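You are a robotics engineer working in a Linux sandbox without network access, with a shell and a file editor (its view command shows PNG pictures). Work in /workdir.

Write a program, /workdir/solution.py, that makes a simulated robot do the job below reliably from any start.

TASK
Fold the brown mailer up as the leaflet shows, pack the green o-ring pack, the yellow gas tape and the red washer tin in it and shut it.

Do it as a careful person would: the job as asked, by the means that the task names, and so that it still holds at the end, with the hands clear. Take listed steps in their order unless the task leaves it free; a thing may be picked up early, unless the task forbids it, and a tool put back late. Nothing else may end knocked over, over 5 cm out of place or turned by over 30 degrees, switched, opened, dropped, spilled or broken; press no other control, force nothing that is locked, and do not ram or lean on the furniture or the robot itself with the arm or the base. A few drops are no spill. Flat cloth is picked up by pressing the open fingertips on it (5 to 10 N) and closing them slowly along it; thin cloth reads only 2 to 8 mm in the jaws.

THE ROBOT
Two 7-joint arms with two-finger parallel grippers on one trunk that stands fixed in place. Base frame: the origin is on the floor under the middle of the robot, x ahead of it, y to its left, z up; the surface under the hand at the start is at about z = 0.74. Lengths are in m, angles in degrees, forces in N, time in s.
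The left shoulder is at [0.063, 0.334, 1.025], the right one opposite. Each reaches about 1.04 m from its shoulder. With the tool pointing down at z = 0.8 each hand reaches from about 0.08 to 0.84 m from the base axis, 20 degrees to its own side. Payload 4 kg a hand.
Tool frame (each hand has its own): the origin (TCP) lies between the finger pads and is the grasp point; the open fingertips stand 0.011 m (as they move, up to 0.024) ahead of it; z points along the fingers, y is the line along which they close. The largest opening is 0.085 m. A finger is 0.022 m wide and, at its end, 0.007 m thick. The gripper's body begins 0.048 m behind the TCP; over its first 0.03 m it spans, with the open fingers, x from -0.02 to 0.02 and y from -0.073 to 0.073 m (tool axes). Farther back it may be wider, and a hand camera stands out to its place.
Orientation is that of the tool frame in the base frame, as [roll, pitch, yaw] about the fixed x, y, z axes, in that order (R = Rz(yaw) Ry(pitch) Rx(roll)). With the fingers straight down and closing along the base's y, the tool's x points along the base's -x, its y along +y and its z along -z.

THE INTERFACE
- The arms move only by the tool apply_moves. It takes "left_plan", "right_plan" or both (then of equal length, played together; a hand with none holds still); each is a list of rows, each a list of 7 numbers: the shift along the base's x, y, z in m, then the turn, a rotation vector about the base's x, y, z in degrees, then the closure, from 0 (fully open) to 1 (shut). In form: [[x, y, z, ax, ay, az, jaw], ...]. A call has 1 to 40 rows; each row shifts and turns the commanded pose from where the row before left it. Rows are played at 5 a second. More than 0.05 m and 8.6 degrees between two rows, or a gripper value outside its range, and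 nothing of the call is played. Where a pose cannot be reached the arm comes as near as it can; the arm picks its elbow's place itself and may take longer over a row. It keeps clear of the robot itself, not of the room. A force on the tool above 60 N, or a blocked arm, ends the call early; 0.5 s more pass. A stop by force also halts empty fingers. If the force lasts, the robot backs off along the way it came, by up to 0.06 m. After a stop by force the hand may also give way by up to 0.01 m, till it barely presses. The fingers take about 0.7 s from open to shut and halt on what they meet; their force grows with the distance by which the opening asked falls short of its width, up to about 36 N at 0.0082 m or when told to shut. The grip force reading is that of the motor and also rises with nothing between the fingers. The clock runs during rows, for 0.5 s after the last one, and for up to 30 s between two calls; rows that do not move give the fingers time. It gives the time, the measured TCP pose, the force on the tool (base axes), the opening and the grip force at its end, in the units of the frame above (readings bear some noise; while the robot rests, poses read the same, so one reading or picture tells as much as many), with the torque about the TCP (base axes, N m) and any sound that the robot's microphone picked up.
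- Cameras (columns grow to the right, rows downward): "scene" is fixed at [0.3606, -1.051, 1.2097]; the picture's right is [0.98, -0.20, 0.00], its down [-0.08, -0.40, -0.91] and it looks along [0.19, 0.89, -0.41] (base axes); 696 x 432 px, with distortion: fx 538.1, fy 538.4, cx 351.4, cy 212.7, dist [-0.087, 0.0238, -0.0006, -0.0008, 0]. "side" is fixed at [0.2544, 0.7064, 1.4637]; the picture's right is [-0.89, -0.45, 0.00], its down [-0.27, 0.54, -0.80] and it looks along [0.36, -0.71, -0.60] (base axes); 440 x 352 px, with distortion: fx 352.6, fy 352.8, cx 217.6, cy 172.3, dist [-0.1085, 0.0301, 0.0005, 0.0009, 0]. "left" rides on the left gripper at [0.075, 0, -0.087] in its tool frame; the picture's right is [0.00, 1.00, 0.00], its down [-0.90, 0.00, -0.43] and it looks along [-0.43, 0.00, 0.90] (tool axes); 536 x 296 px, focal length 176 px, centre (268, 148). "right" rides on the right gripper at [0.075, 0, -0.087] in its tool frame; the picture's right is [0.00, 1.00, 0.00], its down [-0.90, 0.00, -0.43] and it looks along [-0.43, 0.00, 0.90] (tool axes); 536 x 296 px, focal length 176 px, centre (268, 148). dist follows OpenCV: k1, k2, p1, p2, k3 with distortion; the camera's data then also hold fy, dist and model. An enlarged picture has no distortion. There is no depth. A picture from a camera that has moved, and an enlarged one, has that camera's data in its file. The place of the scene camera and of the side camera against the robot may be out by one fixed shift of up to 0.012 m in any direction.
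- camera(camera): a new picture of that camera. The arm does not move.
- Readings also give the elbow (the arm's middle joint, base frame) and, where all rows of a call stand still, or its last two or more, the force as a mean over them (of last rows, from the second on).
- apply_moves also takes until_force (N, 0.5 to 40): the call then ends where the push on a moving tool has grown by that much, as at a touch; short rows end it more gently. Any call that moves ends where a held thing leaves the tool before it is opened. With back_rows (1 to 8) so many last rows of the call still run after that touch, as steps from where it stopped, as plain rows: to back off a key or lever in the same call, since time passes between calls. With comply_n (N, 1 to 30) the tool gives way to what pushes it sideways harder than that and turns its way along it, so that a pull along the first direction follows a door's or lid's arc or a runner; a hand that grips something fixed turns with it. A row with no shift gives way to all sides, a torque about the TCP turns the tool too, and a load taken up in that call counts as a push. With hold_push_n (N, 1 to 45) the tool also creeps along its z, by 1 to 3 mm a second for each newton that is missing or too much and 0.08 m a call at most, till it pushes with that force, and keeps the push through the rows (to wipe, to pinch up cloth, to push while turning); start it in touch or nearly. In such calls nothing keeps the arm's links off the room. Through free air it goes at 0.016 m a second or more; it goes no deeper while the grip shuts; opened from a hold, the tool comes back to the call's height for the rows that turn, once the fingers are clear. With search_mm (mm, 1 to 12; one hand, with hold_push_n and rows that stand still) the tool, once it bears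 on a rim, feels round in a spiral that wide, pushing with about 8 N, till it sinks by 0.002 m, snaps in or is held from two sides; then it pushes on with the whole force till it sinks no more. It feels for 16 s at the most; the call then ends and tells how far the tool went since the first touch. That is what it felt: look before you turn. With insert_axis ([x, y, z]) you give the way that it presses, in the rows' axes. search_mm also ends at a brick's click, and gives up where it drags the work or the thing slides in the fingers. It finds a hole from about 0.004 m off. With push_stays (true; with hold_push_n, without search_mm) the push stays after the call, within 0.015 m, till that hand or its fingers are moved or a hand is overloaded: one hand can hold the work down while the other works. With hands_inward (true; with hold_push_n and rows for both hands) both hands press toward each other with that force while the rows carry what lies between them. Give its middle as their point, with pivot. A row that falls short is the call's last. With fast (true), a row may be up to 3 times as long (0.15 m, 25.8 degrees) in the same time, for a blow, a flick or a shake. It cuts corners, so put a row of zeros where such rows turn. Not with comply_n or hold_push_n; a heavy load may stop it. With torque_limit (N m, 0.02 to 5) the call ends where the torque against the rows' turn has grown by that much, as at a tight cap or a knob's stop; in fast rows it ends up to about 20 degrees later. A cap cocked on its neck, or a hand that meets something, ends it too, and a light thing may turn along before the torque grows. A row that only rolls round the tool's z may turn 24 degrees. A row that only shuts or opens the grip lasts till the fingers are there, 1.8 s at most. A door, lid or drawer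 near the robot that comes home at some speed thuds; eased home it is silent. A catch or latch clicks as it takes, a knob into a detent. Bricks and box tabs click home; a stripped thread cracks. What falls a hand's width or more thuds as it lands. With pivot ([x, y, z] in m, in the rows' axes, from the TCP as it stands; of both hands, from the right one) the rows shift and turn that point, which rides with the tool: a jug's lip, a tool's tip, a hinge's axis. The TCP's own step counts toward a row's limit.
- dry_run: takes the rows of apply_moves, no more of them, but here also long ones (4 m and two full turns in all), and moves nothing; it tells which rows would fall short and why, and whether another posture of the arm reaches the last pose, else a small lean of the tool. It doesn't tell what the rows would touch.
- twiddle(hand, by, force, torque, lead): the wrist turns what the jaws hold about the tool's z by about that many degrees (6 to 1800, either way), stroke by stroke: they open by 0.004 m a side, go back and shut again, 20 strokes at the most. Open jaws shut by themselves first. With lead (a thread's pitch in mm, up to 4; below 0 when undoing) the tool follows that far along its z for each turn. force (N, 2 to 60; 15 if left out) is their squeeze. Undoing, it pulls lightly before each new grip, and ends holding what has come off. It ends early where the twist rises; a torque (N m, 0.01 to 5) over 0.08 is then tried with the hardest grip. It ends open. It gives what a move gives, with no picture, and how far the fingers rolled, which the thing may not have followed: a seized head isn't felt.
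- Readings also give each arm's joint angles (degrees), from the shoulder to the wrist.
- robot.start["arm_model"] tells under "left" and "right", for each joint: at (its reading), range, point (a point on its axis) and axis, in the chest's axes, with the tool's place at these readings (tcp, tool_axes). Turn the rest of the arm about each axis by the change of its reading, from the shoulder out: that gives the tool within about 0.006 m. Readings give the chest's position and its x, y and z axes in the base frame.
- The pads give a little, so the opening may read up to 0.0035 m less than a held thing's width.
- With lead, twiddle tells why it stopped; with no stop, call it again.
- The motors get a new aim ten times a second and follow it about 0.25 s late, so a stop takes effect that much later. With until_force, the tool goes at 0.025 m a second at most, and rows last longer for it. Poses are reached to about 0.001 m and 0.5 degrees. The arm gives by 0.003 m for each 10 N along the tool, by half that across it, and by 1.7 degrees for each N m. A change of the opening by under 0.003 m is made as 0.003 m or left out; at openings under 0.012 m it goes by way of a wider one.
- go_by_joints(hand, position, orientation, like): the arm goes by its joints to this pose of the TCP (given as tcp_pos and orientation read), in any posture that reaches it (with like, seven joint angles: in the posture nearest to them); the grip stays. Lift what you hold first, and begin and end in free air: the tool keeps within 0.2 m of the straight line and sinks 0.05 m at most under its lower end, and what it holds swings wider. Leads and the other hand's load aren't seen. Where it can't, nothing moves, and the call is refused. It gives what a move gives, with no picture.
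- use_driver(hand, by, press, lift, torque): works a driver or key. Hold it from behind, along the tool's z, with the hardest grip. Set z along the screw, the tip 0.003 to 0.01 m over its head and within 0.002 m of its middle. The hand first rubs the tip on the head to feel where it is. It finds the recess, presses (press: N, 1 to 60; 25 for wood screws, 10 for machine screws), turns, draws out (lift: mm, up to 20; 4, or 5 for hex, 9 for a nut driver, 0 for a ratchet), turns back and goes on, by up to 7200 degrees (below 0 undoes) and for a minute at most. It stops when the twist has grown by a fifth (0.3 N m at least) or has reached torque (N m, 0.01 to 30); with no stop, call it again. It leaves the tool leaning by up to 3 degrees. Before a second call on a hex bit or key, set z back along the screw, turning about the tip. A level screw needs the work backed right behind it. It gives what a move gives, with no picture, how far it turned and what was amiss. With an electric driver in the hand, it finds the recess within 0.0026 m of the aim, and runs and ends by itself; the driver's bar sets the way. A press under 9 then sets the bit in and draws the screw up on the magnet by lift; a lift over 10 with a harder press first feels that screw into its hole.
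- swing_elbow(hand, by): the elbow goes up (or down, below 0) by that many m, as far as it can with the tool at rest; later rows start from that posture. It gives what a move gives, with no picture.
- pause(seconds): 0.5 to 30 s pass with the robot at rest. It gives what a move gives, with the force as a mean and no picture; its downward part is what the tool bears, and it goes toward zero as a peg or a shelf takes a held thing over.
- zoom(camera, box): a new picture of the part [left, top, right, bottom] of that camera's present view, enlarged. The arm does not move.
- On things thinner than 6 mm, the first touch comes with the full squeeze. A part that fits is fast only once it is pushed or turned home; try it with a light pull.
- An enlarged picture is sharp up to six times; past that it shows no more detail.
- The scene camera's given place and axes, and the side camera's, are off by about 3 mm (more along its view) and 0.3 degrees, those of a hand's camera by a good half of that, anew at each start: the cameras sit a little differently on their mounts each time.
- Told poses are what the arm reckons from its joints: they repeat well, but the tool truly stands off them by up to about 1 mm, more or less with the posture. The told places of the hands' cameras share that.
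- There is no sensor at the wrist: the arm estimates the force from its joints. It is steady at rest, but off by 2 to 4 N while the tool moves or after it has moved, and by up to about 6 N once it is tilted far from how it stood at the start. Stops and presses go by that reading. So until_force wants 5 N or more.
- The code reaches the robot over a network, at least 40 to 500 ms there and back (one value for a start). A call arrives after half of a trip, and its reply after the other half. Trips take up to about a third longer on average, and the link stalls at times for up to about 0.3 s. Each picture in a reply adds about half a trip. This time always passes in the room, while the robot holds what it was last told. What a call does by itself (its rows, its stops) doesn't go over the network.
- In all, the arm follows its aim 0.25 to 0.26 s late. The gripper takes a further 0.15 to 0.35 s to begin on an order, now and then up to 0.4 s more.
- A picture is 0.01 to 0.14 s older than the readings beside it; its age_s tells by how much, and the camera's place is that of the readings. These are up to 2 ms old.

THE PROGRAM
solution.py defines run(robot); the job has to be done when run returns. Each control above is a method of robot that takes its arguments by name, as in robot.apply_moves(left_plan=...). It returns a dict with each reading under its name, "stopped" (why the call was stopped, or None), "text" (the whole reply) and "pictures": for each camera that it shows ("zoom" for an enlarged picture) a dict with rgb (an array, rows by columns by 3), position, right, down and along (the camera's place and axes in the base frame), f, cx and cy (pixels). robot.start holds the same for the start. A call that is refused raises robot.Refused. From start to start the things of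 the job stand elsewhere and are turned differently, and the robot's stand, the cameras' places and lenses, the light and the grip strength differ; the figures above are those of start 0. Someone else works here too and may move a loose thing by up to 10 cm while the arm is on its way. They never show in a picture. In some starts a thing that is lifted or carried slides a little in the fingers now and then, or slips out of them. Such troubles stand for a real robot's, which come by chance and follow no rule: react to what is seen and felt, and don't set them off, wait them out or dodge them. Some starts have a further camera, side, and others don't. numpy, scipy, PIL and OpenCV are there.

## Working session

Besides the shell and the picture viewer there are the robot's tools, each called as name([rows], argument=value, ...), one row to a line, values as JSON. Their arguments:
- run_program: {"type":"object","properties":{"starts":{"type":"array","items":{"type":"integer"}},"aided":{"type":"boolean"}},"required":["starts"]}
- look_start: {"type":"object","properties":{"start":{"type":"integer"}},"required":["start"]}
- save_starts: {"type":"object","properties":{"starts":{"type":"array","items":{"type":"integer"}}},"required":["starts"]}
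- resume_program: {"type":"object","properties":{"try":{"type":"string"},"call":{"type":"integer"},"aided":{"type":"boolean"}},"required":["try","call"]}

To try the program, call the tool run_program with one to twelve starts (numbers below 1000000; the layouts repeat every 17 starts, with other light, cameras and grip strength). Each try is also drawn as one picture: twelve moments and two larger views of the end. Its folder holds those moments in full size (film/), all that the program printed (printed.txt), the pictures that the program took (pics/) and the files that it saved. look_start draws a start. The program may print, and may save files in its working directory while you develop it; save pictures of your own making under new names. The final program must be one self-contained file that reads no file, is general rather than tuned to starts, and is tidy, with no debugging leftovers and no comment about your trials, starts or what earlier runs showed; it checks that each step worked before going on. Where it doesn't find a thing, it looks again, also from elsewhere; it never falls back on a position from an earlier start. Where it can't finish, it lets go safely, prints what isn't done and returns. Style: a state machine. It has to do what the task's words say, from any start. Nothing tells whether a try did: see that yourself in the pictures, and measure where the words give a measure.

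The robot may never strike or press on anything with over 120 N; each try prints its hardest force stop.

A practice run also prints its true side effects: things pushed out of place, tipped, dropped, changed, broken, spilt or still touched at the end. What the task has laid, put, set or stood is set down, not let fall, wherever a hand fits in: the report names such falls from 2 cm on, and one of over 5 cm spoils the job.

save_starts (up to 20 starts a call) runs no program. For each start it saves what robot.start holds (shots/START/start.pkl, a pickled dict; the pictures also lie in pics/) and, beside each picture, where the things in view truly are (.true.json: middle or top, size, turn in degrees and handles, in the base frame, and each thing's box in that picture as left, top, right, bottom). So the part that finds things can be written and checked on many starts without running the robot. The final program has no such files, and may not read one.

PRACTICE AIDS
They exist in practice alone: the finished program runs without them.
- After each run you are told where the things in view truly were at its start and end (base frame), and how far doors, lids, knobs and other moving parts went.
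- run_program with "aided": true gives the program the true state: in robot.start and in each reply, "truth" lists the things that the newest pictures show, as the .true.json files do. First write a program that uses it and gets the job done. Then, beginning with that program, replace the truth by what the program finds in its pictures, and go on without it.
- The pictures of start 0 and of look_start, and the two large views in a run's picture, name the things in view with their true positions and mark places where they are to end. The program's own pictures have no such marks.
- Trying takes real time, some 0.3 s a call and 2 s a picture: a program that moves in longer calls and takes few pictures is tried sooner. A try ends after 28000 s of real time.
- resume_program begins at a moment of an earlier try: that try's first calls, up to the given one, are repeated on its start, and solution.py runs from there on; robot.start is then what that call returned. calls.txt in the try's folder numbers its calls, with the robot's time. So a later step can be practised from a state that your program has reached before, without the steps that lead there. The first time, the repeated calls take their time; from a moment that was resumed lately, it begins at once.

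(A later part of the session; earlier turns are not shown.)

run_program(starts=[4001,4002,4003,4004,4005,4006,4007])

```text
start 4001: the program ran to its end; ended at 1794 s after 590 calls; force stops 0; side effects: none; picture: runs/075_start4001/film.png
truly, at the start (base frame, m): brown mailer middle [0.557, -0.071, 0.741], turned 118.0 degrees; green o-ring pack middle [0.395, -0.395, 0.748], turned -8.0 degrees; brown mailer inside top [0.554, -0.073, 0.743], turned 118.0 degrees; yellow gas tape middle [0.502, -0.344, 0.748], turned 155.0 degrees; red washer tin middle [0.451, 0.218, 0.748], turned -101.0 degrees; brown mailer right back ear middle [0.418, -0.008, 0.741], turned to 0.0 degrees (shut 90.0, open 0.0); brown mailer right lid wing middle [0.34, -0.06, 0.741], turned to 0.0 degrees (shut 90.0, open 0.0); brown mailer right wall top middle [0.476, 0.079, 0.741], turned to 0.0 degrees (shut 90.0, open 0.0); brown mailer right inner wall middle [0.459, 0.112, 0.741], turned to 0.0 degrees (shut 90.0, open 0.0); brown mailer right outer wall middle [0.494, 0.046, 0.741], turned to -0.0 degrees (shut 90.0, open 0.0); brown mailer left lid wing middle [0.447, -0.258, 0.741], turned to 0.0 degrees (shut 90.0, open 0.0); brown mailer left back ear middle [0.533, -0.222, 0.741], turned to 0.0 degrees (shut 90.0, open 0.0); brown mailer back wall middle [0.475, -0.115, 0.741], turned to -0.0 degrees (shut 90.0, open 0.0); brown mailer lid middle [0.394, -0.159, 0.741], turned to -0.0 degrees (shut 90.0, open 0.0); brown mailer right front ear middle [0.581, 0.079, 0.741], turned to -0.0 degrees (shut 90.0, open 0.0); brown mailer left inner wall middle [0.656, -0.254, 0.741], turned to 0.0 degrees (shut 90.0, open 0.0)
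truly, at the end (base frame, m): brown mailer middle [0.554, -0.003, 0.741], turned -87.0 degrees; green o-ring pack middle [0.536, 0.002, 0.751], turned -87.0 degrees; brown mailer inside top [0.558, -0.003, 0.743], turned -87.0 degrees; yellow gas tape middle [0.587, -0.044, 0.751], turned 169.0 degrees; red washer tin middle [0.582, 0.025, 0.751], turned -99.0 degrees; brown mailer left wall top middle [0.549, 0.092, 0.811], turned to 89.8 degrees (shut 90.0, open 0.0); brown mailer right wall top middle [0.56, -0.098, 0.81], turned to 93.2 degrees (shut 90.0, open 0.0); brown mailer right front ear middle [0.527, -0.1, 0.775], turned to 89.5 degrees (shut 90.0, open 0.0); brown mailer left front ear middle [0.516, 0.09, 0.775], turned to 89.5 degrees (shut 90.0, open 0.0); brown mailer left outer wall middle [0.548, 0.095, 0.776], turned to 89.6 degrees (shut 90.0, open 0.0); brown mailer right outer wall middle [0.56, -0.101, 0.776], turned to 89.6 degrees (shut 90.0, open 0.0); brown mailer left inner wall middle [0.549, 0.088, 0.777], turned to 89.6 degrees (shut 90.0, open 0.0); brown mailer right inner wall middle [0.56, -0.094, 0.776], turned to 86.2 degrees (shut 90.0, open 0.0); brown mailer right lid wing middle [0.56, -0.085, 0.783], turned to 100.8 degrees (shut 90.0, open 0.0); brown mailer left lid wing middle [0.55, 0.078, 0.783], turned to 103.2 degrees (shut 90.0, open 0.0); brown mailer left back ear middle [0.58, 0.094, 0.774], turned to 89.5 degrees (shut 90.0, open 0.0)
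truly, parts that move: brown mailer right back ear turns from 90 (shut) to 0 (open) degrees: 0 at the start, -61.8 to 167.1 on the way, 89.5 at the end; brown mailer right lid wing turns from 90 (shut) to 0 (open) degrees: 0 at the start, -0.1 to 172 on the way, 100.8 at the end; brown mailer right wall top turns from 90 (shut) to 0 (open) degrees: 0 at the start, 0 to 99.2 on the way, 93.2 at the end; brown mailer right inner wall turns from 90 (shut) to 0 (open) degrees: 0 at the start, 0 to 96.7 on the way, 86.2 at the end; brown mailer right outer wall turns from 90 (shut) to 0 (open) degrees: -0 at the start, -0 to 90.4 on the way, 89.6 at the end; brown mailer left lid wing turns from 90 (shut) to 0 (open) degrees: 0 at the start, 0 to 172 on the way, 103.2 at the end; brown mailer left back ear turns from 90 (shut) to 0 (open) degrees: 0 at the start, -58.6 to 164.2 on the way, 89.5 at the end; brown mailer back wall turns from 90 (shut) to 0 (open) degrees: -0 at the start, -0.2 to 156.9 on the way, 91.1 at the end
The mailer is folded, packed and shut.

start 4002: the program ran to its end; ended at 1600 s after 580 calls; force stops 0; side effects: none; picture: runs/075_start4002/film.png
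truly, at the start (base frame, m): brown mailer middle [0.454, -0.003, 0.741], turned -77.0 degrees; green o-ring pack middle [0.718, -0.259, 0.748], turned 176.0 degrees; brown mailer inside top [0.458, -0.002, 0.743], turned -77.0 degrees; yellow gas tape middle [0.434, -0.293, 0.748], turned 130.0 degrees; red washer tin middle [0.719, 0.205, 0.748], turned -99.0 degrees; brown mailer right inner wall middle [0.503, -0.206, 0.741], turned to 0.0 degrees (shut 90.0, open 0.0); brown mailer right wall top middle [0.494, -0.169, 0.741], turned to 0.0 degrees (shut 90.0, open 0.0); brown mailer right outer wall middle [0.485, -0.133, 0.741], turned to -0.0 degrees (shut 90.0, open 0.0); brown mailer right front ear middle [0.393, -0.143, 0.741], turned to -0.0 degrees (shut 90.0, open 0.0); brown mailer right back ear middle [0.572, -0.1, 0.741], turned to 0.0 degrees (shut 90.0, open 0.0); brown mailer left wall top middle [0.414, 0.163, 0.741], turned to 0.0 degrees (shut 90.0, open 0.0); brown mailer left inner wall middle [0.406, 0.199, 0.741], turned to 0.0 degrees (shut 90.0, open 0.0); brown mailer left outer wall middle [0.423, 0.126, 0.741], turned to -0.0 degrees (shut 90.0, open 0.0); brown mailer left back ear middle [0.516, 0.136, 0.741], turned to 0.0 degrees (shut 90.0, open 0.0); brown mailer left front ear middle [0.336, 0.093, 0.741], turned to -0.0 degrees (shut 90.0, open 0.0); brown mailer right lid wing middle [0.661, -0.07, 0.741], turned to 0.0 degrees (shut 90.0, open 0.0)
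truly, at the end (base frame, m): brown mailer middle [0.548, 0.011, 0.741], turned -82.0 degrees; green o-ring pack middle [0.526, 0.009, 0.751], turned 98.0 degrees; brown mailer inside top [0.552, 0.011, 0.743], turned -82.0 degrees; yellow gas tape middle [0.578, -0.033, 0.751], turned 174.0 degrees; red washer tin middle [0.573, 0.039, 0.751], turned -92.0 degrees; brown mailer left wall top middle [0.535, 0.105, 0.811], turned to 89.1 degrees (shut 90.0, open 0.0); brown mailer left front ear middle [0.503, 0.1, 0.775], turned to 89.5 degrees (shut 90.0, open 0.0); brown mailer left outer wall middle [0.535, 0.108, 0.776], turned to 89.6 degrees (shut 90.0, open 0.0); brown mailer right wall top middle [0.561, -0.084, 0.81], turned to 91.0 degrees (shut 90.0, open 0.0); brown mailer left inner wall middle [0.536, 0.101, 0.777], turned to 90.3 degrees (shut 90.0, open 0.0); brown mailer left lid wing middle [0.538, 0.091, 0.783], turned to 103.2 degrees (shut 90.0, open 0.0); brown mailer right front ear middle [0.529, -0.088, 0.775], turned to 89.5 degrees (shut 90.0, open 0.0); brown mailer left back ear middle [0.567, 0.109, 0.774], turned to 89.5 degrees (shut 90.0, open 0.0); brown mailer right outer wall middle [0.562, -0.087, 0.776], turned to 89.6 degrees (shut 90.0, open 0.0); brown mailer right inner wall middle [0.561, -0.08, 0.776], turned to 88.4 degrees (shut 90.0, open 0.0); brown mailer right lid wing middle [0.561, -0.071, 0.783], turned to 100.5 degrees (shut 90.0, open 0.0)
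truly, parts that move: brown mailer right inner wall turns from 90 (shut) to 0 (open) degrees: 0 at the start, -0.2 to 107.7 on the way, 88.4 at the end; brown mailer right wall top turns from 90 (shut) to 0 (open) degrees: 0 at the start, 0 to 98.3 on the way, 91 at the end; brown mailer right outer wall turns from 90 (shut) to 0 (open) degrees: -0 at the start, -0 to 90.4 on the way, 89.6 at the end; brown mailer right front ear turns from 90 (shut) to 0 (open) degrees: -0 at the start, -60.7 to 164.2 on the way, 89.5 at the end; brown mailer right back ear turns from 90 (shut) to 0 (open) degrees: 0 at the start, -61 to 167.2 on the way, 89.5 at the end; brown mailer left wall top turns from 90 (shut) to 0 (open) degrees: 0 at the start, -0.1 to 99.4 on the way, 89.1 at the end; brown mailer left inner wall turns from 90 (shut) to 0 (open) degrees: 0 at the start, -1.2 to 98.9 on the way, 90.3 at the end; brown mailer left outer wall turns from 90 (shut) to 0 (open) degrees: -0 at the start, -0 to 90.4 on the way, 89.6 at the end
Setback in pack: stopped in row 7 (right hand): the held thing left the tool; the commanded pose is now the measured one
The mailer is folded, packed and shut.

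start 4003: the program ran to its end; ended at 1513 s after 502 calls; force stops 0; side effects: none; picture: runs/075_start4003/film.png
truly, at the start (base frame, m): brown mailer middle [0.545, -0.075, 0.741], turned -78.0 degrees; green o-ring pack middle [0.526, -0.423, 0.748], turned 136.0 degrees; brown mailer inside top [0.549, -0.074, 0.743], turned -78.0 degrees; yellow gas tape middle [0.769, -0.281, 0.748], turned 61.0 degrees; red washer tin middle [0.669, 0.294, 0.748], turned 152.0 degrees; brown mailer left wall top middle [0.509, 0.092, 0.741], turned to 0.0 degrees (shut 90.0, open 0.0); brown mailer left inner wall middle [0.501, 0.128, 0.741], turned to 0.0 degrees (shut 90.0, open 0.0); brown mailer left outer wall middle [0.517, 0.055, 0.741], turned to -0.0 degrees (shut 90.0, open 0.0); brown mailer left back ear middle [0.609, 0.063, 0.741], turned to 0.0 degrees (shut 90.0, open 0.0); brown mailer left front ear middle [0.429, 0.024, 0.741], turned to -0.0 degrees (shut 90.0, open 0.0); brown mailer right inner wall middle [0.59, -0.278, 0.741], turned to 0.0 degrees (shut 90.0, open 0.0); brown mailer right wall top middle [0.582, -0.242, 0.741], turned to 0.0 degrees (shut 90.0, open 0.0); brown mailer left lid wing middle [0.702, 0.075, 0.741], turned to 0.0 degrees (shut 90.0, open 0.0); brown mailer back wall middle [0.637, -0.055, 0.741], turned to -0.0 degrees (shut 90.0, open 0.0); brown mailer right front ear middle [0.482, -0.213, 0.741], turned to -0.0 degrees (shut 90.0, open 0.0); brown mailer right outer wall middle [0.574, -0.205, 0.741], turned to -0.0 degrees (shut 90.0, open 0.0)
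truly, at the end (base frame, m): brown mailer middle [0.556, -0.001, 0.741], turned -89.0 degrees; green o-ring pack middle [0.534, 0.002, 0.751], turned 91.0 degrees; brown mailer inside top [0.56, -0.001, 0.743], turned -89.0 degrees; yellow gas tape middle [0.583, -0.045, 0.751], turned 59.0 degrees; red washer tin middle [0.582, 0.024, 0.751], turned 151.0 degrees; brown mailer right wall top middle [0.557, -0.096, 0.81], turned to 90.5 degrees (shut 90.0, open 0.0); brown mailer left wall top middle [0.554, 0.094, 0.811], turned to 87.1 degrees (shut 90.0, open 0.0); brown mailer right front ear middle [0.524, -0.097, 0.775], turned to 89.5 degrees (shut 90.0, open 0.0); brown mailer left front ear middle [0.521, 0.094, 0.775], turned to 89.5 degrees (shut 90.0, open 0.0); brown mailer right outer wall middle [0.557, -0.099, 0.776], turned to 89.6 degrees (shut 90.0, open 0.0); brown mailer left outer wall middle [0.554, 0.098, 0.776], turned to 89.6 degrees (shut 90.0, open 0.0); brown mailer right inner wall middle [0.557, -0.092, 0.776], turned to 88.9 degrees (shut 90.0, open 0.0); brown mailer left inner wall middle [0.554, 0.09, 0.777], turned to 92.3 degrees (shut 90.0, open 0.0); brown mailer right lid wing middle [0.558, -0.083, 0.783], turned to 100.7 degrees (shut 90.0, open 0.0); brown mailer left lid wing middle [0.556, 0.08, 0.783], turned to 103.2 degrees (shut 90.0, open 0.0); brown mailer left back ear middle [0.586, 0.095, 0.774], turned to 89.5 degrees (shut 90.0, open 0.0)
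truly, parts that move: brown mailer left wall top turns from 90 (shut) to 0 (open) degrees: 0 at the start, 0 to 99.7 on the way, 87.1 at the end; brown mailer left inner wall turns from 90 (shut) to 0 (open) degrees: 0 at the start, -1.4 to 99.2 on the way, 92.3 at the end; brown mailer left outer wall turns from 90 (shut) to 0 (open) degrees: -0 at the start, -0 to 90.4 on the way, 89.6 at the end; brown mailer left back ear turns from 90 (shut) to 0 (open) degrees: 0 at the start, -62.1 to 166.4 on the way, 89.5 at the end; brown mailer left front ear turns from 90 (shut) to 0 (open) degrees: -0 at the start, -60.9 to 170.9 on the way, 89.5 at the end; brown mailer right inner wall turns from 90 (shut) to 0 (open) degrees: 0 at the start, 0 to 100.1 on the way, 88.9 at the end; brown mailer right wall top turns from 90 (shut) to 0 (open) degrees: 0 at the start, 0 to 98.1 on the way, 90.5 at the end; brown mailer left lid wing turns from 90 (shut) to 0 (open) degrees: 0 at the start, 0 to 172 on the way, 103.2 at the end
The mailer is folded, packed and shut.

start 4004: the program ran to its end; ended at 1425 s after 499 calls; force stops 0; side effects: none; picture: runs/075_start4004/film.png
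truly, at the start (base frame, m): brown mailer middle [0.493, -0.208, 0.741], turned -88.0 degrees; green o-ring pack middle [0.696, -0.411, 0.748], turned -35.0 degrees; brown mailer inside top [0.497, -0.208, 0.743], turned -88.0 degrees; yellow gas tape middle [0.443, -0.513, 0.748], turned -156.0 degrees; red washer tin middle [0.677, 0.335, 0.748], turned -180.0 degrees; brown mailer left inner wall middle [0.486, 0.0, 0.741], turned to 0.0 degrees (shut 90.0, open 0.0); brown mailer left wall top middle [0.487, -0.037, 0.741], turned to 0.0 degrees (shut 90.0, open 0.0); brown mailer left outer wall middle [0.488, -0.075, 0.741], turned to -0.0 degrees (shut 90.0, open 0.0); brown mailer left front ear middle [0.397, -0.09, 0.741], turned to -0.0 degrees (shut 90.0, open 0.0); brown mailer right inner wall middle [0.5, -0.416, 0.741], turned to 0.0 degrees (shut 90.0, open 0.0); brown mailer left back ear middle [0.581, -0.083, 0.741], turned to 0.0 degrees (shut 90.0, open 0.0); brown mailer right wall top middle [0.499, -0.378, 0.741], turned to 0.0 degrees (shut 90.0, open 0.0); brown mailer right outer wall middle [0.497, -0.341, 0.741], turned to -0.0 degrees (shut 90.0, open 0.0); brown mailer right back ear middle [0.589, -0.326, 0.741], turned to 0.0 degrees (shut 90.0, open 0.0); brown mailer left lid wing middle [0.675, -0.089, 0.741], turned to 0.0 degrees (shut 90.0, open 0.0); brown mailer front wall middle [0.4, -0.211, 0.741], turned to 0.0 degrees (shut 90.0, open 0.0)
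truly, at the end (base frame, m): brown mailer middle [0.563, 0.002, 0.741], turned -88.0 degrees; green o-ring pack middle [0.541, 0.002, 0.751], turned -88.0 degrees; brown mailer inside top [0.567, 0.002, 0.743], turned -88.0 degrees; yellow gas tape middle [0.593, -0.044, 0.751], turned -156.0 degrees; red washer tin middle [0.59, 0.025, 0.751], turned -178.0 degrees; brown mailer left wall top middle [0.561, 0.097, 0.811], turned to 88.9 degrees (shut 90.0, open 0.0); brown mailer right wall top middle [0.566, -0.093, 0.811], turned to 90.0 degrees (shut 90.0, open 0.0); brown mailer left front ear middle [0.528, 0.096, 0.775], turned to 89.5 degrees (shut 90.0, open 0.0); brown mailer right front ear middle [0.533, -0.094, 0.775], turned to 89.5 degrees (shut 90.0, open 0.0); brown mailer left outer wall middle [0.561, 0.101, 0.776], turned to 89.6 degrees (shut 90.0, open 0.0); brown mailer left inner wall middle [0.561, 0.094, 0.777], turned to 90.5 degrees (shut 90.0, open 0.0); brown mailer right outer wall middle [0.566, -0.096, 0.776], turned to 89.6 degrees (shut 90.0, open 0.0); brown mailer left lid wing middle [0.562, 0.083, 0.783], turned to 103.2 degrees (shut 90.0, open 0.0); brown mailer right inner wall middle [0.566, -0.089, 0.777], turned to 89.4 degrees (shut 90.0, open 0.0); brown mailer right lid wing middle [0.567, -0.08, 0.783], turned to 100.3 degrees (shut 90.0, open 0.0); brown mailer left back ear middle [0.593, 0.098, 0.774], turned to 89.5 degrees (shut 90.0, open 0.0)
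truly, parts that move: brown mailer left inner wall turns from 90 (shut) to 0 (open) degrees: 0 at the start, -1.5 to 107.3 on the way, 90.5 at the end; brown mailer left wall top turns from 90 (shut) to 0 (open) degrees: 0 at the start, 0 to 98.2 on the way, 88.9 at the end; brown mailer left outer wall turns from 90 (shut) to 0 (open) degrees: -0 at the start, -0 to 90.4 on the way, 89.6 at the end; brown mailer left front ear turns from 90 (shut) to 0 (open) degrees: -0 at the start, -37 to 168.6 on the way, 89.5 at the end; brown mailer right inner wall turns from 90 (shut) to 0 (open) degrees: 0 at the start, 0 to 109.5 on the way, 89.4 at the end; brown mailer left back ear turns from 90 (shut) to 0 (open) degrees: 0 at the start, -34.7 to 164.3 on the way, 89.5 at the end; brown mailer right wall top turns from 90 (shut) to 0 (open) degrees: 0 at the start, 0 to 97.8 on the way, 90 at the end; brown mailer right outer wall turns from 90 (shut) to 0 (open) degrees: -0 at the start, -0 to 90.7 on the way, 89.6 at the end
The mailer is folded, packed and shut.

start 4005: the program ran to its end; ended at 1514 s after 568 calls; force stops 0; side effects: none; picture: runs/075_start4005/film.png
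truly, at the start (base frame, m): brown mailer middle [0.574, -0.075, 0.741], turned -123.0 degrees; green o-ring pack middle [0.509, -0.42, 0.748], turned 73.0 degrees; brown mailer inside top [0.578, -0.077, 0.743], turned -123.0 degrees; yellow gas tape middle [0.381, -0.346, 0.748], turned -74.0 degrees; red washer tin middle [0.379, 0.319, 0.748], turned -63.0 degrees; brown mailer front wall middle [0.496, -0.024, 0.741], turned to 0.0 degrees (shut 90.0, open 0.0); brown mailer left front ear middle [0.562, 0.077, 0.741], turned to -0.0 degrees (shut 90.0, open 0.0); brown mailer right inner wall middle [0.462, -0.25, 0.741], turned to 0.0 degrees (shut 90.0, open 0.0); brown mailer right wall top middle [0.482, -0.219, 0.741], turned to 0.0 degrees (shut 90.0, open 0.0); brown mailer right back ear middle [0.586, -0.227, 0.741], turned to 0.0 degrees (shut 90.0, open 0.0); brown mailer right outer wall middle [0.502, -0.187, 0.741], turned to -0.0 degrees (shut 90.0, open 0.0); brown mailer right front ear middle [0.431, -0.127, 0.741], turned to -0.0 degrees (shut 90.0, open 0.0); brown mailer right lid wing middle [0.669, -0.27, 0.741], turned to 0.0 degrees (shut 90.0, open 0.0); brown mailer left outer wall middle [0.646, 0.037, 0.741], turned to -0.0 degrees (shut 90.0, open 0.0); brown mailer left wall top middle [0.667, 0.069, 0.741], turned to 0.0 degrees (shut 90.0, open 0.0); brown mailer left inner wall middle [0.687, 0.1, 0.741], turned to 0.0 degrees (shut 90.0, open 0.0)
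truly, at the end (base frame, m): brown mailer middle [0.558, 0.003, 0.741], turned -86.0 degrees; green o-ring pack middle [0.537, 0.007, 0.751], turned 94.0 degrees; brown mailer inside top [0.562, 0.003, 0.743], turned -86.0 degrees; yellow gas tape middle [0.59, -0.039, 0.751], turned -102.0 degrees; red washer tin middle [0.584, 0.029, 0.751], turned -100.0 degrees; brown mailer left wall top middle [0.552, 0.098, 0.811], turned to 89.4 degrees (shut 90.0, open 0.0); brown mailer right wall top middle [0.565, -0.092, 0.811], turned to 89.6 degrees (shut 90.0, open 0.0); brown mailer left front ear middle [0.519, 0.095, 0.775], turned to 89.5 degrees (shut 90.0, open 0.0); brown mailer right front ear middle [0.532, -0.094, 0.775], turned to 89.5 degrees (shut 90.0, open 0.0); brown mailer left outer wall middle [0.552, 0.101, 0.776], turned to 89.6 degrees (shut 90.0, open 0.0); brown mailer left inner wall middle [0.552, 0.094, 0.777], turned to 90.0 degrees (shut 90.0, open 0.0); brown mailer left lid wing middle [0.554, 0.084, 0.783], turned to 103.2 degrees (shut 90.0, open 0.0); brown mailer right outer wall middle [0.565, -0.096, 0.776], turned to 89.6 degrees (shut 90.0, open 0.0); brown mailer right inner wall middle [0.564, -0.089, 0.777], turned to 89.8 degrees (shut 90.0, open 0.0); brown mailer right lid wing middle [0.565, -0.078, 0.783], turned to 102.6 degrees (shut 90.0, open 0.0); brown mailer left back ear middle [0.584, 0.1, 0.774], turned to 89.5 degrees (shut 90.0, open 0.0)
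truly, parts that move: brown mailer front wall turns from 90 (shut) to 0 (open) degrees: 0 at the start, 0 to 155.3 on the way, 89.2 at the end; brown mailer left front ear turns from 90 (shut) to 0 (open) degrees: -0 at the start, -52 to 169.1 on the way, 89.5 at the end; brown mailer right inner wall turns from 90 (shut) to 0 (open) degrees: 0 at the start, -1 to 107.2 on the way, 89.8 at the end; brown mailer right wall top turns from 90 (shut) to 0 (open) degrees: 0 at the start, 0 to 98.3 on the way, 89.6 at the end; brown mailer right back ear turns from 90 (shut) to 0 (open) degrees: 0 at the start, -60.7 to 166.8 on the way, 89.5 at the end; brown mailer right outer wall turns from 90 (shut) to 0 (open) degrees: -0 at the start, -0 to 90.4 on the way, 89.6 at the end; brown mailer right front ear turns from 90 (shut) to 0 (open) degrees: -0 at the start, -61 to 167.2 on the way, 89.5 at the end; brown mailer right lid wing turns from 90 (shut) to 0 (open) degrees: 0 at the start, 0 to 172 on the way, 102.6 at the end
Setback in roll_sides: the edge of the card is not to be felt
The mailer is folded, packed and shut.

start 4006: the program ran to its end; ended at 1732 s after 633 calls; force stops 0; side effects: none; picture: runs/075_start4006/film.png
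truly, at the start (base frame, m): brown mailer middle [0.565, 0.026, 0.741], turned 114.0 degrees; green o-ring pack middle [0.668, -0.266, 0.748], turned -145.0 degrees; brown mailer inside top [0.561, 0.024, 0.743], turned 114.0 degrees; yellow gas tape middle [0.431, -0.293, 0.748], turned 57.0 degrees; red washer tin middle [0.573, 0.335, 0.748], turned 84.0 degrees; brown mailer right wall top middle [0.495, 0.182, 0.741], turned to 0.0 degrees (shut 90.0, open 0.0); brown mailer right inner wall middle [0.48, 0.216, 0.741], turned to 0.0 degrees (shut 90.0, open 0.0); brown mailer right outer wall middle [0.511, 0.147, 0.741], turned to -0.0 degrees (shut 90.0, open 0.0); brown mailer right front ear middle [0.599, 0.174, 0.741], turned to -0.0 degrees (shut 90.0, open 0.0); brown mailer left back ear middle [0.53, -0.122, 0.741], turned to 0.0 degrees (shut 90.0, open 0.0); brown mailer left lid wing middle [0.442, -0.153, 0.741], turned to 0.0 degrees (shut 90.0, open 0.0); brown mailer right back ear middle [0.431, 0.099, 0.741], turned to 0.0 degrees (shut 90.0, open 0.0); brown mailer left wall top middle [0.635, -0.13, 0.741], turned to 0.0 degrees (shut 90.0, open 0.0); brown mailer left inner wall middle [0.65, -0.164, 0.741], turned to 0.0 degrees (shut 90.0, open 0.0); brown mailer left outer wall middle [0.619, -0.095, 0.741], turned to -0.0 degrees (shut 90.0, open 0.0); brown mailer front wall middle [0.65, 0.064, 0.741], turned to 0.0 degrees (shut 90.0, open 0.0)
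truly, at the end (base frame, m): brown mailer middle [0.548, 0.0, 0.741], turned -88.0 degrees; green o-ring pack middle [0.529, 0.002, 0.751], turned -86.0 degrees; brown mailer inside top [0.552, 0.0, 0.743], turned -88.0 degrees; yellow gas tape middle [0.578, -0.043, 0.751], turned 53.0 degrees; red washer tin middle [0.575, 0.027, 0.751], turned 86.0 degrees; brown mailer left wall top middle [0.544, 0.095, 0.811], turned to 89.9 degrees (shut 90.0, open 0.0); brown mailer right wall top middle [0.551, -0.095, 0.811], turned to 88.2 degrees (shut 90.0, open 0.0); brown mailer left front ear middle [0.511, 0.094, 0.775], turned to 89.5 degrees (shut 90.0, open 0.0); brown mailer right front ear middle [0.518, -0.096, 0.775], turned to 89.5 degrees (shut 90.0, open 0.0); brown mailer left outer wall middle [0.544, 0.099, 0.776], turned to 89.6 degrees (shut 90.0, open 0.0); brown mailer right outer wall middle [0.552, -0.098, 0.776], turned to 89.6 degrees (shut 90.0, open 0.0); brown mailer left inner wall middle [0.545, 0.092, 0.777], turned to 89.5 degrees (shut 90.0, open 0.0); brown mailer right inner wall middle [0.551, -0.091, 0.777], turned to 91.2 degrees (shut 90.0, open 0.0); brown mailer left lid wing middle [0.546, 0.081, 0.783], turned to 103.2 degrees (shut 90.0, open 0.0); brown mailer right lid wing middle [0.552, -0.081, 0.783], turned to 102.7 degrees (shut 90.0, open 0.0); brown mailer left back ear middle [0.576, 0.096, 0.774], turned to 89.5 degrees (shut 90.0, open 0.0)
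truly, parts that move: brown mailer right wall top turns from 90 (shut) to 0 (open) degrees: 0 at the start, 0 to 98.2 on the way, 88.2 at the end; brown mailer right inner wall turns from 90 (shut) to 0 (open) degrees: 0 at the start, 0 to 107.5 on the way, 91.2 at the end; brown mailer right outer wall turns from 90 (shut) to 0 (open) degrees: -0 at the start, -0 to 90.4 on the way, 89.6 at the end; brown mailer right front ear turns from 90 (shut) to 0 (open) degrees: -0 at the start, -61 to 166.4 on the way, 89.5 at the end; brown mailer left back ear turns from 90 (shut) to 0 (open) degrees: 0 at the start, -52.8 to 166.1 on the way, 89.5 at the end; brown mailer left lid wing turns from 90 (shut) to 0 (open) degrees: 0 at the start, 0 to 172 on the way, 103.2 at the end; brown mailer right back ear turns from 90 (shut) to 0 (open) degrees: 0 at the start, -60.6 to 164.5 on the way, 89.5 at the end; brown mailer left wall top turns from 90 (shut) to 0 (open) degrees: 0 at the start, -0.4 to 98.3 on the way, 89.9 at the end
The mailer is folded, packed and shut.

start 4007: the program ran to its end; ended at 1493 s after 537 calls; force stops 0; side effects: none; picture: runs/075_start4007/film.png
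truly, at the start (base frame, m): brown mailer middle [0.592, -0.067, 0.741], turned -122.0 degrees; green o-ring pack middle [0.608, -0.434, 0.748], turned -80.0 degrees; brown mailer inside top [0.596, -0.069, 0.743], turned -122.0 degrees; yellow gas tape middle [0.514, -0.419, 0.748], turned -67.0 degrees; red washer tin middle [0.504, 0.266, 0.748], turned -7.0 degrees; brown mailer front wall middle [0.513, -0.017, 0.741], turned to 0.0 degrees (shut 90.0, open 0.0); brown mailer right front ear middle [0.45, -0.121, 0.741], turned to -0.0 degrees (shut 90.0, open 0.0); brown mailer right inner wall middle [0.482, -0.243, 0.741], turned to 0.0 degrees (shut 90.0, open 0.0); brown mailer left front ear middle [0.578, 0.085, 0.741], turned to -0.0 degrees (shut 90.0, open 0.0); brown mailer right wall top middle [0.501, -0.212, 0.741], turned to 0.0 degrees (shut 90.0, open 0.0); brown mailer right outer wall middle [0.522, -0.18, 0.741], turned to -0.0 degrees (shut 90.0, open 0.0); brown mailer right back ear middle [0.606, -0.218, 0.741], turned to 0.0 degrees (shut 90.0, open 0.0); brown mailer left outer wall middle [0.663, 0.046, 0.741], turned to -0.0 degrees (shut 90.0, open 0.0); brown mailer left wall top middle [0.683, 0.078, 0.741], turned to 0.0 degrees (shut 90.0, open 0.0); brown mailer right lid wing middle [0.69, -0.261, 0.741], turned to 0.0 degrees (shut 90.0, open 0.0); brown mailer left inner wall middle [0.703, 0.11, 0.741], turned to 0.0 degrees (shut 90.0, open 0.0)
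truly, at the end (base frame, m): brown mailer middle [0.55, 0.004, 0.741], turned -87.0 degrees; green o-ring pack middle [0.528, 0.012, 0.751], turned -87.0 degrees; brown mailer inside top [0.554, 0.004, 0.743], turned -87.0 degrees; yellow gas tape middle [0.581, -0.038, 0.751], turned -69.0 degrees; red washer tin middle [0.574, 0.032, 0.751], turned -5.0 degrees; brown mailer left wall top middle [0.545, 0.099, 0.811], turned to 89.9 degrees (shut 90.0, open 0.0); brown mailer right wall top middle [0.555, -0.091, 0.81], turned to 92.7 degrees (shut 90.0, open 0.0); brown mailer left front ear middle [0.512, 0.097, 0.775], turned to 89.5 degrees (shut 90.0, open 0.0); brown mailer right front ear middle [0.522, -0.093, 0.775], turned to 89.5 degrees (shut 90.0, open 0.0); brown mailer left outer wall middle [0.545, 0.102, 0.776], turned to 89.6 degrees (shut 90.0, open 0.0); brown mailer left inner wall middle [0.545, 0.095, 0.777], turned to 89.5 degrees (shut 90.0, open 0.0); brown mailer left lid wing middle [0.547, 0.085, 0.783], turned to 103.2 degrees (shut 90.0, open 0.0); brown mailer right outer wall middle [0.555, -0.095, 0.776], turned to 89.6 degrees (shut 90.0, open 0.0); brown mailer right inner wall middle [0.555, -0.088, 0.776], turned to 86.7 degrees (shut 90.0, open 0.0); brown mailer right lid wing middle [0.555, -0.079, 0.783], turned to 100.1 degrees (shut 90.0, open 0.0); brown mailer left back ear middle [0.577, 0.1, 0.774], turned to 89.5 degrees (shut 90.0, open 0.0)
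truly, parts that move: brown mailer front wall turns from 90 (shut) to 0 (open) degrees: 0 at the start, -0.2 to 148.1 on the way, 89.2 at the end; brown mailer right front ear turns from 90 (shut) to 0 (open) degrees: -0 at the start, -59 to 167.9 on the way, 89.5 at the end; brown mailer right inner wall turns from 90 (shut) to 0 (open) degrees: 0 at the start, 0 to 104.3 on the way, 86.7 at the end; brown mailer left front ear turns from 90 (shut) to 0 (open) degrees: -0 at the start, -27.5 to 168.2 on the way, 89.5 at the end; brown mailer right wall top turns from 90 (shut) to 0 (open) degrees: 0 at the start, 0 to 92.9 on the way, 92.7 at the end; brown mailer right outer wall turns from 90 (shut) to 0 (open) degrees: -0 at the start, -0.1 to 91.6 on the way, 89.6 at the end; brown mailer right back ear turns from 90 (shut) to 0 (open) degrees: 0 at the start, -58.8 to 167.3 on the way, 89.5 at the end; brown mailer left outer wall turns from 90 (shut) to 0 (open) degrees: -0 at the start, -0 to 90.4 on the way, 89.6 at the end
The mailer is folded, packed and shut.
```

```bash
cd /workdir; cmp solution.py dev/final_e.py && echo ok
```

```text
ok
```

run_program(starts=[4008,4009,4010,4011,4012,4013,4014,4015,4016,4017])

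```text
start 4008: the program ran to its end; ended at 1580 s after 543 calls; force stops 0; side effects: none; picture: runs/076_start4008/film.png
truly, at the start (base frame, m): brown mailer middle [0.573, -0.06, 0.741], turned 58.0 degrees; green o-ring pack middle [0.441, -0.497, 0.748], turned 58.0 degrees; brown mailer inside top [0.57, -0.057, 0.743], turned 58.0 degrees; yellow gas tape middle [0.582, -0.479, 0.748], turned 146.0 degrees; red washer tin middle [0.579, 0.216, 0.748], turned -122.0 degrees; brown mailer left inner wall middle [0.462, -0.236, 0.741], turned to 0.0 degrees (shut 90.0, open 0.0); brown mailer left wall top middle [0.482, -0.204, 0.741], turned to 0.0 degrees (shut 90.0, open 0.0); brown mailer back wall middle [0.494, -0.01, 0.741], turned to -0.0 degrees (shut 90.0, open 0.0); brown mailer right back ear middle [0.559, 0.092, 0.741], turned to 0.0 degrees (shut 90.0, open 0.0); brown mailer right outer wall middle [0.644, 0.053, 0.741], turned to -0.0 degrees (shut 90.0, open 0.0); brown mailer right lid wing middle [0.476, 0.135, 0.741], turned to 0.0 degrees (shut 90.0, open 0.0); brown mailer lid middle [0.416, 0.039, 0.741], turned to -0.0 degrees (shut 90.0, open 0.0); brown mailer left front ear middle [0.586, -0.211, 0.741], turned to -0.0 degrees (shut 90.0, open 0.0); brown mailer right wall top middle [0.664, 0.085, 0.741], turned to 0.0 degrees (shut 90.0, open 0.0); brown mailer left outer wall middle [0.502, -0.172, 0.741], turned to -0.0 degrees (shut 90.0, open 0.0); brown mailer right inner wall middle [0.684, 0.117, 0.741], turned to 0.0 degrees (shut 90.0, open 0.0)
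truly, at the end (base frame, m): brown mailer middle [0.558, 0.002, 0.741], turned -86.0 degrees; green o-ring pack middle [0.539, 0.003, 0.751], turned 95.0 degrees; brown mailer inside top [0.562, 0.003, 0.743], turned -86.0 degrees; yellow gas tape middle [0.59, -0.04, 0.751], turned 146.0 degrees; red washer tin middle [0.583, 0.03, 0.751], turned -119.0 degrees; brown mailer left wall top middle [0.551, 0.097, 0.811], turned to 90.4 degrees (shut 90.0, open 0.0); brown mailer right wall top middle [0.565, -0.092, 0.81], turned to 91.8 degrees (shut 90.0, open 0.0); brown mailer left front ear middle [0.518, 0.095, 0.775], turned to 89.5 degrees (shut 90.0, open 0.0); brown mailer right front ear middle [0.532, -0.095, 0.775], turned to 89.5 degrees (shut 90.0, open 0.0); brown mailer left outer wall middle [0.551, 0.101, 0.776], turned to 89.6 degrees (shut 90.0, open 0.0); brown mailer left inner wall middle [0.551, 0.094, 0.776], turned to 89.0 degrees (shut 90.0, open 0.0); brown mailer left lid wing middle [0.553, 0.083, 0.783], turned to 103.2 degrees (shut 90.0, open 0.0); brown mailer right outer wall middle [0.565, -0.096, 0.776], turned to 89.6 degrees (shut 90.0, open 0.0); brown mailer right inner wall middle [0.565, -0.089, 0.776], turned to 87.6 degrees (shut 90.0, open 0.0); brown mailer right lid wing middle [0.565, -0.08, 0.783], turned to 100.3 degrees (shut 90.0, open 0.0); brown mailer left back ear middle [0.583, 0.1, 0.774], turned to 89.5 degrees (shut 90.0, open 0.0)
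truly, parts that move: brown mailer left inner wall turns from 90 (shut) to 0 (open) degrees: 0 at the start, -0.7 to 108.5 on the way, 89 at the end; brown mailer left wall top turns from 90 (shut) to 0 (open) degrees: 0 at the start, 0 to 98.4 on the way, 90.4 at the end; brown mailer back wall turns from 90 (shut) to 0 (open) degrees: -0 at the start, -0 to 158 on the way, 91.1 at the end; brown mailer right back ear turns from 90 (shut) to 0 (open) degrees: 0 at the start, -63.9 to 165.6 on the way, 89.5 at the end; brown mailer right outer wall turns from 90 (shut) to 0 (open) degrees: -0 at the start, -0 to 90.4 on the way, 89.6 at the end; brown mailer right lid wing turns from 90 (shut) to 0 (open) degrees: 0 at the start, -0.1 to 172 on the way, 100.3 at the end; brown mailer lid turns from 90 (shut) to 0 (open) degrees: -0 at the start, -1.1 to 91.2 on the way, 91.1 at the end; brown mailer left front ear turns from 90 (shut) to 0 (open) degrees: -0 at the start, -62.6 to 170.8 on the way, 89.5 at the end
The mailer is folded, packed and shut.

start 4009: the program ran to its end; ended at 1512 s after 577 calls; force stops 0; side effects: none; picture: runs/076_start4009/film.png
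truly, at the start (base frame, m): brown mailer middle [0.552, 0.018, 0.741], turned -2.0 degrees; green o-ring pack middle [0.638, -0.297, 0.748], turned -124.0 degrees; brown mailer inside top [0.552, 0.022, 0.743], turned -2.0 degrees; yellow gas tape middle [0.397, -0.201, 0.748], turned 72.0 degrees; red washer tin middle [0.526, 0.468, 0.748], turned -89.0 degrees; brown mailer front wall middle [0.55, -0.075, 0.741], turned to 0.0 degrees (shut 90.0, open 0.0); brown mailer lid middle [0.557, 0.203, 0.741], turned to -0.0 degrees (shut 90.0, open 0.0); brown mailer left lid wing middle [0.444, 0.206, 0.741], turned to 0.0 degrees (shut 90.0, open 0.0); brown mailer left front ear middle [0.428, -0.071, 0.741], turned to -0.0 degrees (shut 90.0, open 0.0); brown mailer tuck flap middle [0.559, 0.292, 0.741], turned to -0.0 degrees (shut 90.0, open 0.0); brown mailer back wall middle [0.554, 0.112, 0.741], turned to -0.0 degrees (shut 90.0, open 0.0); brown mailer left back ear middle [0.433, 0.113, 0.741], turned to 0.0 degrees (shut 90.0, open 0.0); brown mailer right front ear middle [0.671, -0.077, 0.741], turned to -0.0 degrees (shut 90.0, open 0.0); brown mailer right lid wing middle [0.67, 0.201, 0.741], turned to 0.0 degrees (shut 90.0, open 0.0); brown mailer left outer wall middle [0.419, 0.021, 0.741], turned to -0.0 degrees (shut 90.0, open 0.0); brown mailer right back ear middle [0.676, 0.107, 0.741], turned to 0.0 degrees (shut 90.0, open 0.0)
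truly, at the end (base frame, m): brown mailer middle [0.554, 0.001, 0.741], turned -87.0 degrees; green o-ring pack middle [0.534, -0.002, 0.751], turned -86.0 degrees; brown mailer inside top [0.558, 0.001, 0.743], turned -87.0 degrees; yellow gas tape middle [0.586, -0.045, 0.751], turned 79.0 degrees; red washer tin middle [0.58, 0.026, 0.751], turned -87.0 degrees; brown mailer left wall top middle [0.548, 0.096, 0.81], turned to 90.5 degrees (shut 90.0, open 0.0); brown mailer right wall top middle [0.559, -0.094, 0.811], turned to 89.6 degrees (shut 90.0, open 0.0); brown mailer left front ear middle [0.515, 0.094, 0.775], turned to 89.5 degrees (shut 90.0, open 0.0); brown mailer right front ear middle [0.526, -0.096, 0.775], turned to 89.5 degrees (shut 90.0, open 0.0); brown mailer left outer wall middle [0.548, 0.1, 0.776], turned to 89.6 degrees (shut 90.0, open 0.0); brown mailer left inner wall middle [0.548, 0.092, 0.776], turned to 88.9 degrees (shut 90.0, open 0.0); brown mailer right outer wall middle [0.56, -0.097, 0.776], turned to 89.6 degrees (shut 90.0, open 0.0); brown mailer left lid wing middle [0.55, 0.082, 0.783], turned to 103.2 degrees (shut 90.0, open 0.0); brown mailer right inner wall middle [0.559, -0.09, 0.777], turned to 89.8 degrees (shut 90.0, open 0.0); brown mailer right lid wing middle [0.56, -0.081, 0.783], turned to 100.2 degrees (shut 90.0, open 0.0); brown mailer left back ear middle [0.58, 0.098, 0.774], turned to 89.5 degrees (shut 90.0, open 0.0)
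truly, parts that move: brown mailer front wall turns from 90 (shut) to 0 (open) degrees: 0 at the start, 0 to 151.9 on the way, 89.2 at the end; brown mailer lid turns from 90 (shut) to 0 (open) degrees: -0 at the start, -1.2 to 91.2 on the way, 91.1 at the end; brown mailer left lid wing turns from 90 (shut) to 0 (open) degrees: 0 at the start, 0 to 172 on the way, 103.2 at the end; brown mailer left front ear turns from 90 (shut) to 0 (open) degrees: -0 at the start, -40.2 to 167.2 on the way, 89.5 at the end; brown mailer tuck flap turns from 90 (shut) to 0 (open) degrees: -0 at the start, -0 to 143.2 on the way, 88.5 at the end; brown mailer back wall turns from 90 (shut) to 0 (open) degrees: -0 at the start, -0 to 152.7 on the way, 91.1 at the end; brown mailer left back ear turns from 90 (shut) to 0 (open) degrees: 0 at the start, -44.1 to 170.6 on the way, 89.5 at the end; brown mailer right front ear turns from 90 (shut) to 0 (open) degrees: -0 at the start, -59.6 to 163.4 on the way, 89.5 at the end
The mailer is folded, packed and shut.

start 4010: the program ran to its end; ended at 1896 s after 623 calls; force stops 0; side effects: none; picture: runs/076_start4010/film.png
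truly, at the start (base frame, m): brown mailer middle [0.565, 0.131, 0.741], turned 126.0 degrees; green o-ring pack middle [0.529, -0.301, 0.748], turned -154.0 degrees; brown mailer inside top [0.562, 0.128, 0.743], turned 126.0 degrees; yellow gas tape middle [0.684, -0.218, 0.748], turned -45.0 degrees; red washer tin middle [0.616, 0.371, 0.748], turned -81.0 degrees; brown mailer right wall top middle [0.464, 0.268, 0.741], turned to 0.0 degrees (shut 90.0, open 0.0); brown mailer right inner wall middle [0.442, 0.298, 0.741], turned to 0.0 degrees (shut 90.0, open 0.0); brown mailer right outer wall middle [0.486, 0.238, 0.741], turned to -0.0 degrees (shut 90.0, open 0.0); brown mailer right front ear middle [0.568, 0.283, 0.741], turned to -0.0 degrees (shut 90.0, open 0.0); brown mailer right back ear middle [0.419, 0.174, 0.741], turned to 0.0 degrees (shut 90.0, open 0.0); brown mailer left lid wing middle [0.483, -0.07, 0.741], turned to 0.0 degrees (shut 90.0, open 0.0); brown mailer front wall middle [0.64, 0.186, 0.741], turned to 0.0 degrees (shut 90.0, open 0.0); brown mailer right lid wing middle [0.349, 0.111, 0.741], turned to 0.0 degrees (shut 90.0, open 0.0); brown mailer back wall middle [0.49, 0.075, 0.741], turned to -0.0 degrees (shut 90.0, open 0.0); brown mailer tuck flap middle [0.345, -0.032, 0.741], turned to -0.0 degrees (shut 90.0, open 0.0); brown mailer lid middle [0.416, 0.021, 0.741], turned to -0.0 degrees (shut 90.0, open 0.0)
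truly, at the end (base frame, m): brown mailer middle [0.554, 0.006, 0.741], turned -84.0 degrees; green o-ring pack middle [0.533, 0.004, 0.751], turned -82.0 degrees; brown mailer inside top [0.558, 0.006, 0.743], turned -84.0 degrees; yellow gas tape middle [0.586, -0.038, 0.751], turned -38.0 degrees; red washer tin middle [0.579, 0.032, 0.751], turned -75.0 degrees; brown mailer left wall top middle [0.545, 0.1, 0.81], turned to 90.8 degrees (shut 90.0, open 0.0); brown mailer right wall top middle [0.564, -0.089, 0.81], turned to 91.4 degrees (shut 90.0, open 0.0); brown mailer left front ear middle [0.512, 0.097, 0.775], turned to 89.5 degrees (shut 90.0, open 0.0); brown mailer left outer wall middle [0.544, 0.104, 0.776], turned to 89.6 degrees (shut 90.0, open 0.0); brown mailer left inner wall middle [0.545, 0.096, 0.776], turned to 88.6 degrees (shut 90.0, open 0.0); brown mailer right front ear middle [0.531, -0.092, 0.775], turned to 89.5 degrees (shut 90.0, open 0.0); brown mailer left lid wing middle [0.547, 0.086, 0.783], turned to 103.2 degrees (shut 90.0, open 0.0); brown mailer left back ear middle [0.576, 0.103, 0.774], turned to 89.5 degrees (shut 90.0, open 0.0); brown mailer right outer wall middle [0.564, -0.093, 0.776], turned to 89.6 degrees (shut 90.0, open 0.0); brown mailer right inner wall middle [0.564, -0.085, 0.776], turned to 88.0 degrees (shut 90.0, open 0.0); brown mailer right lid wing middle [0.564, -0.076, 0.783], turned to 100.6 degrees (shut 90.0, open 0.0)
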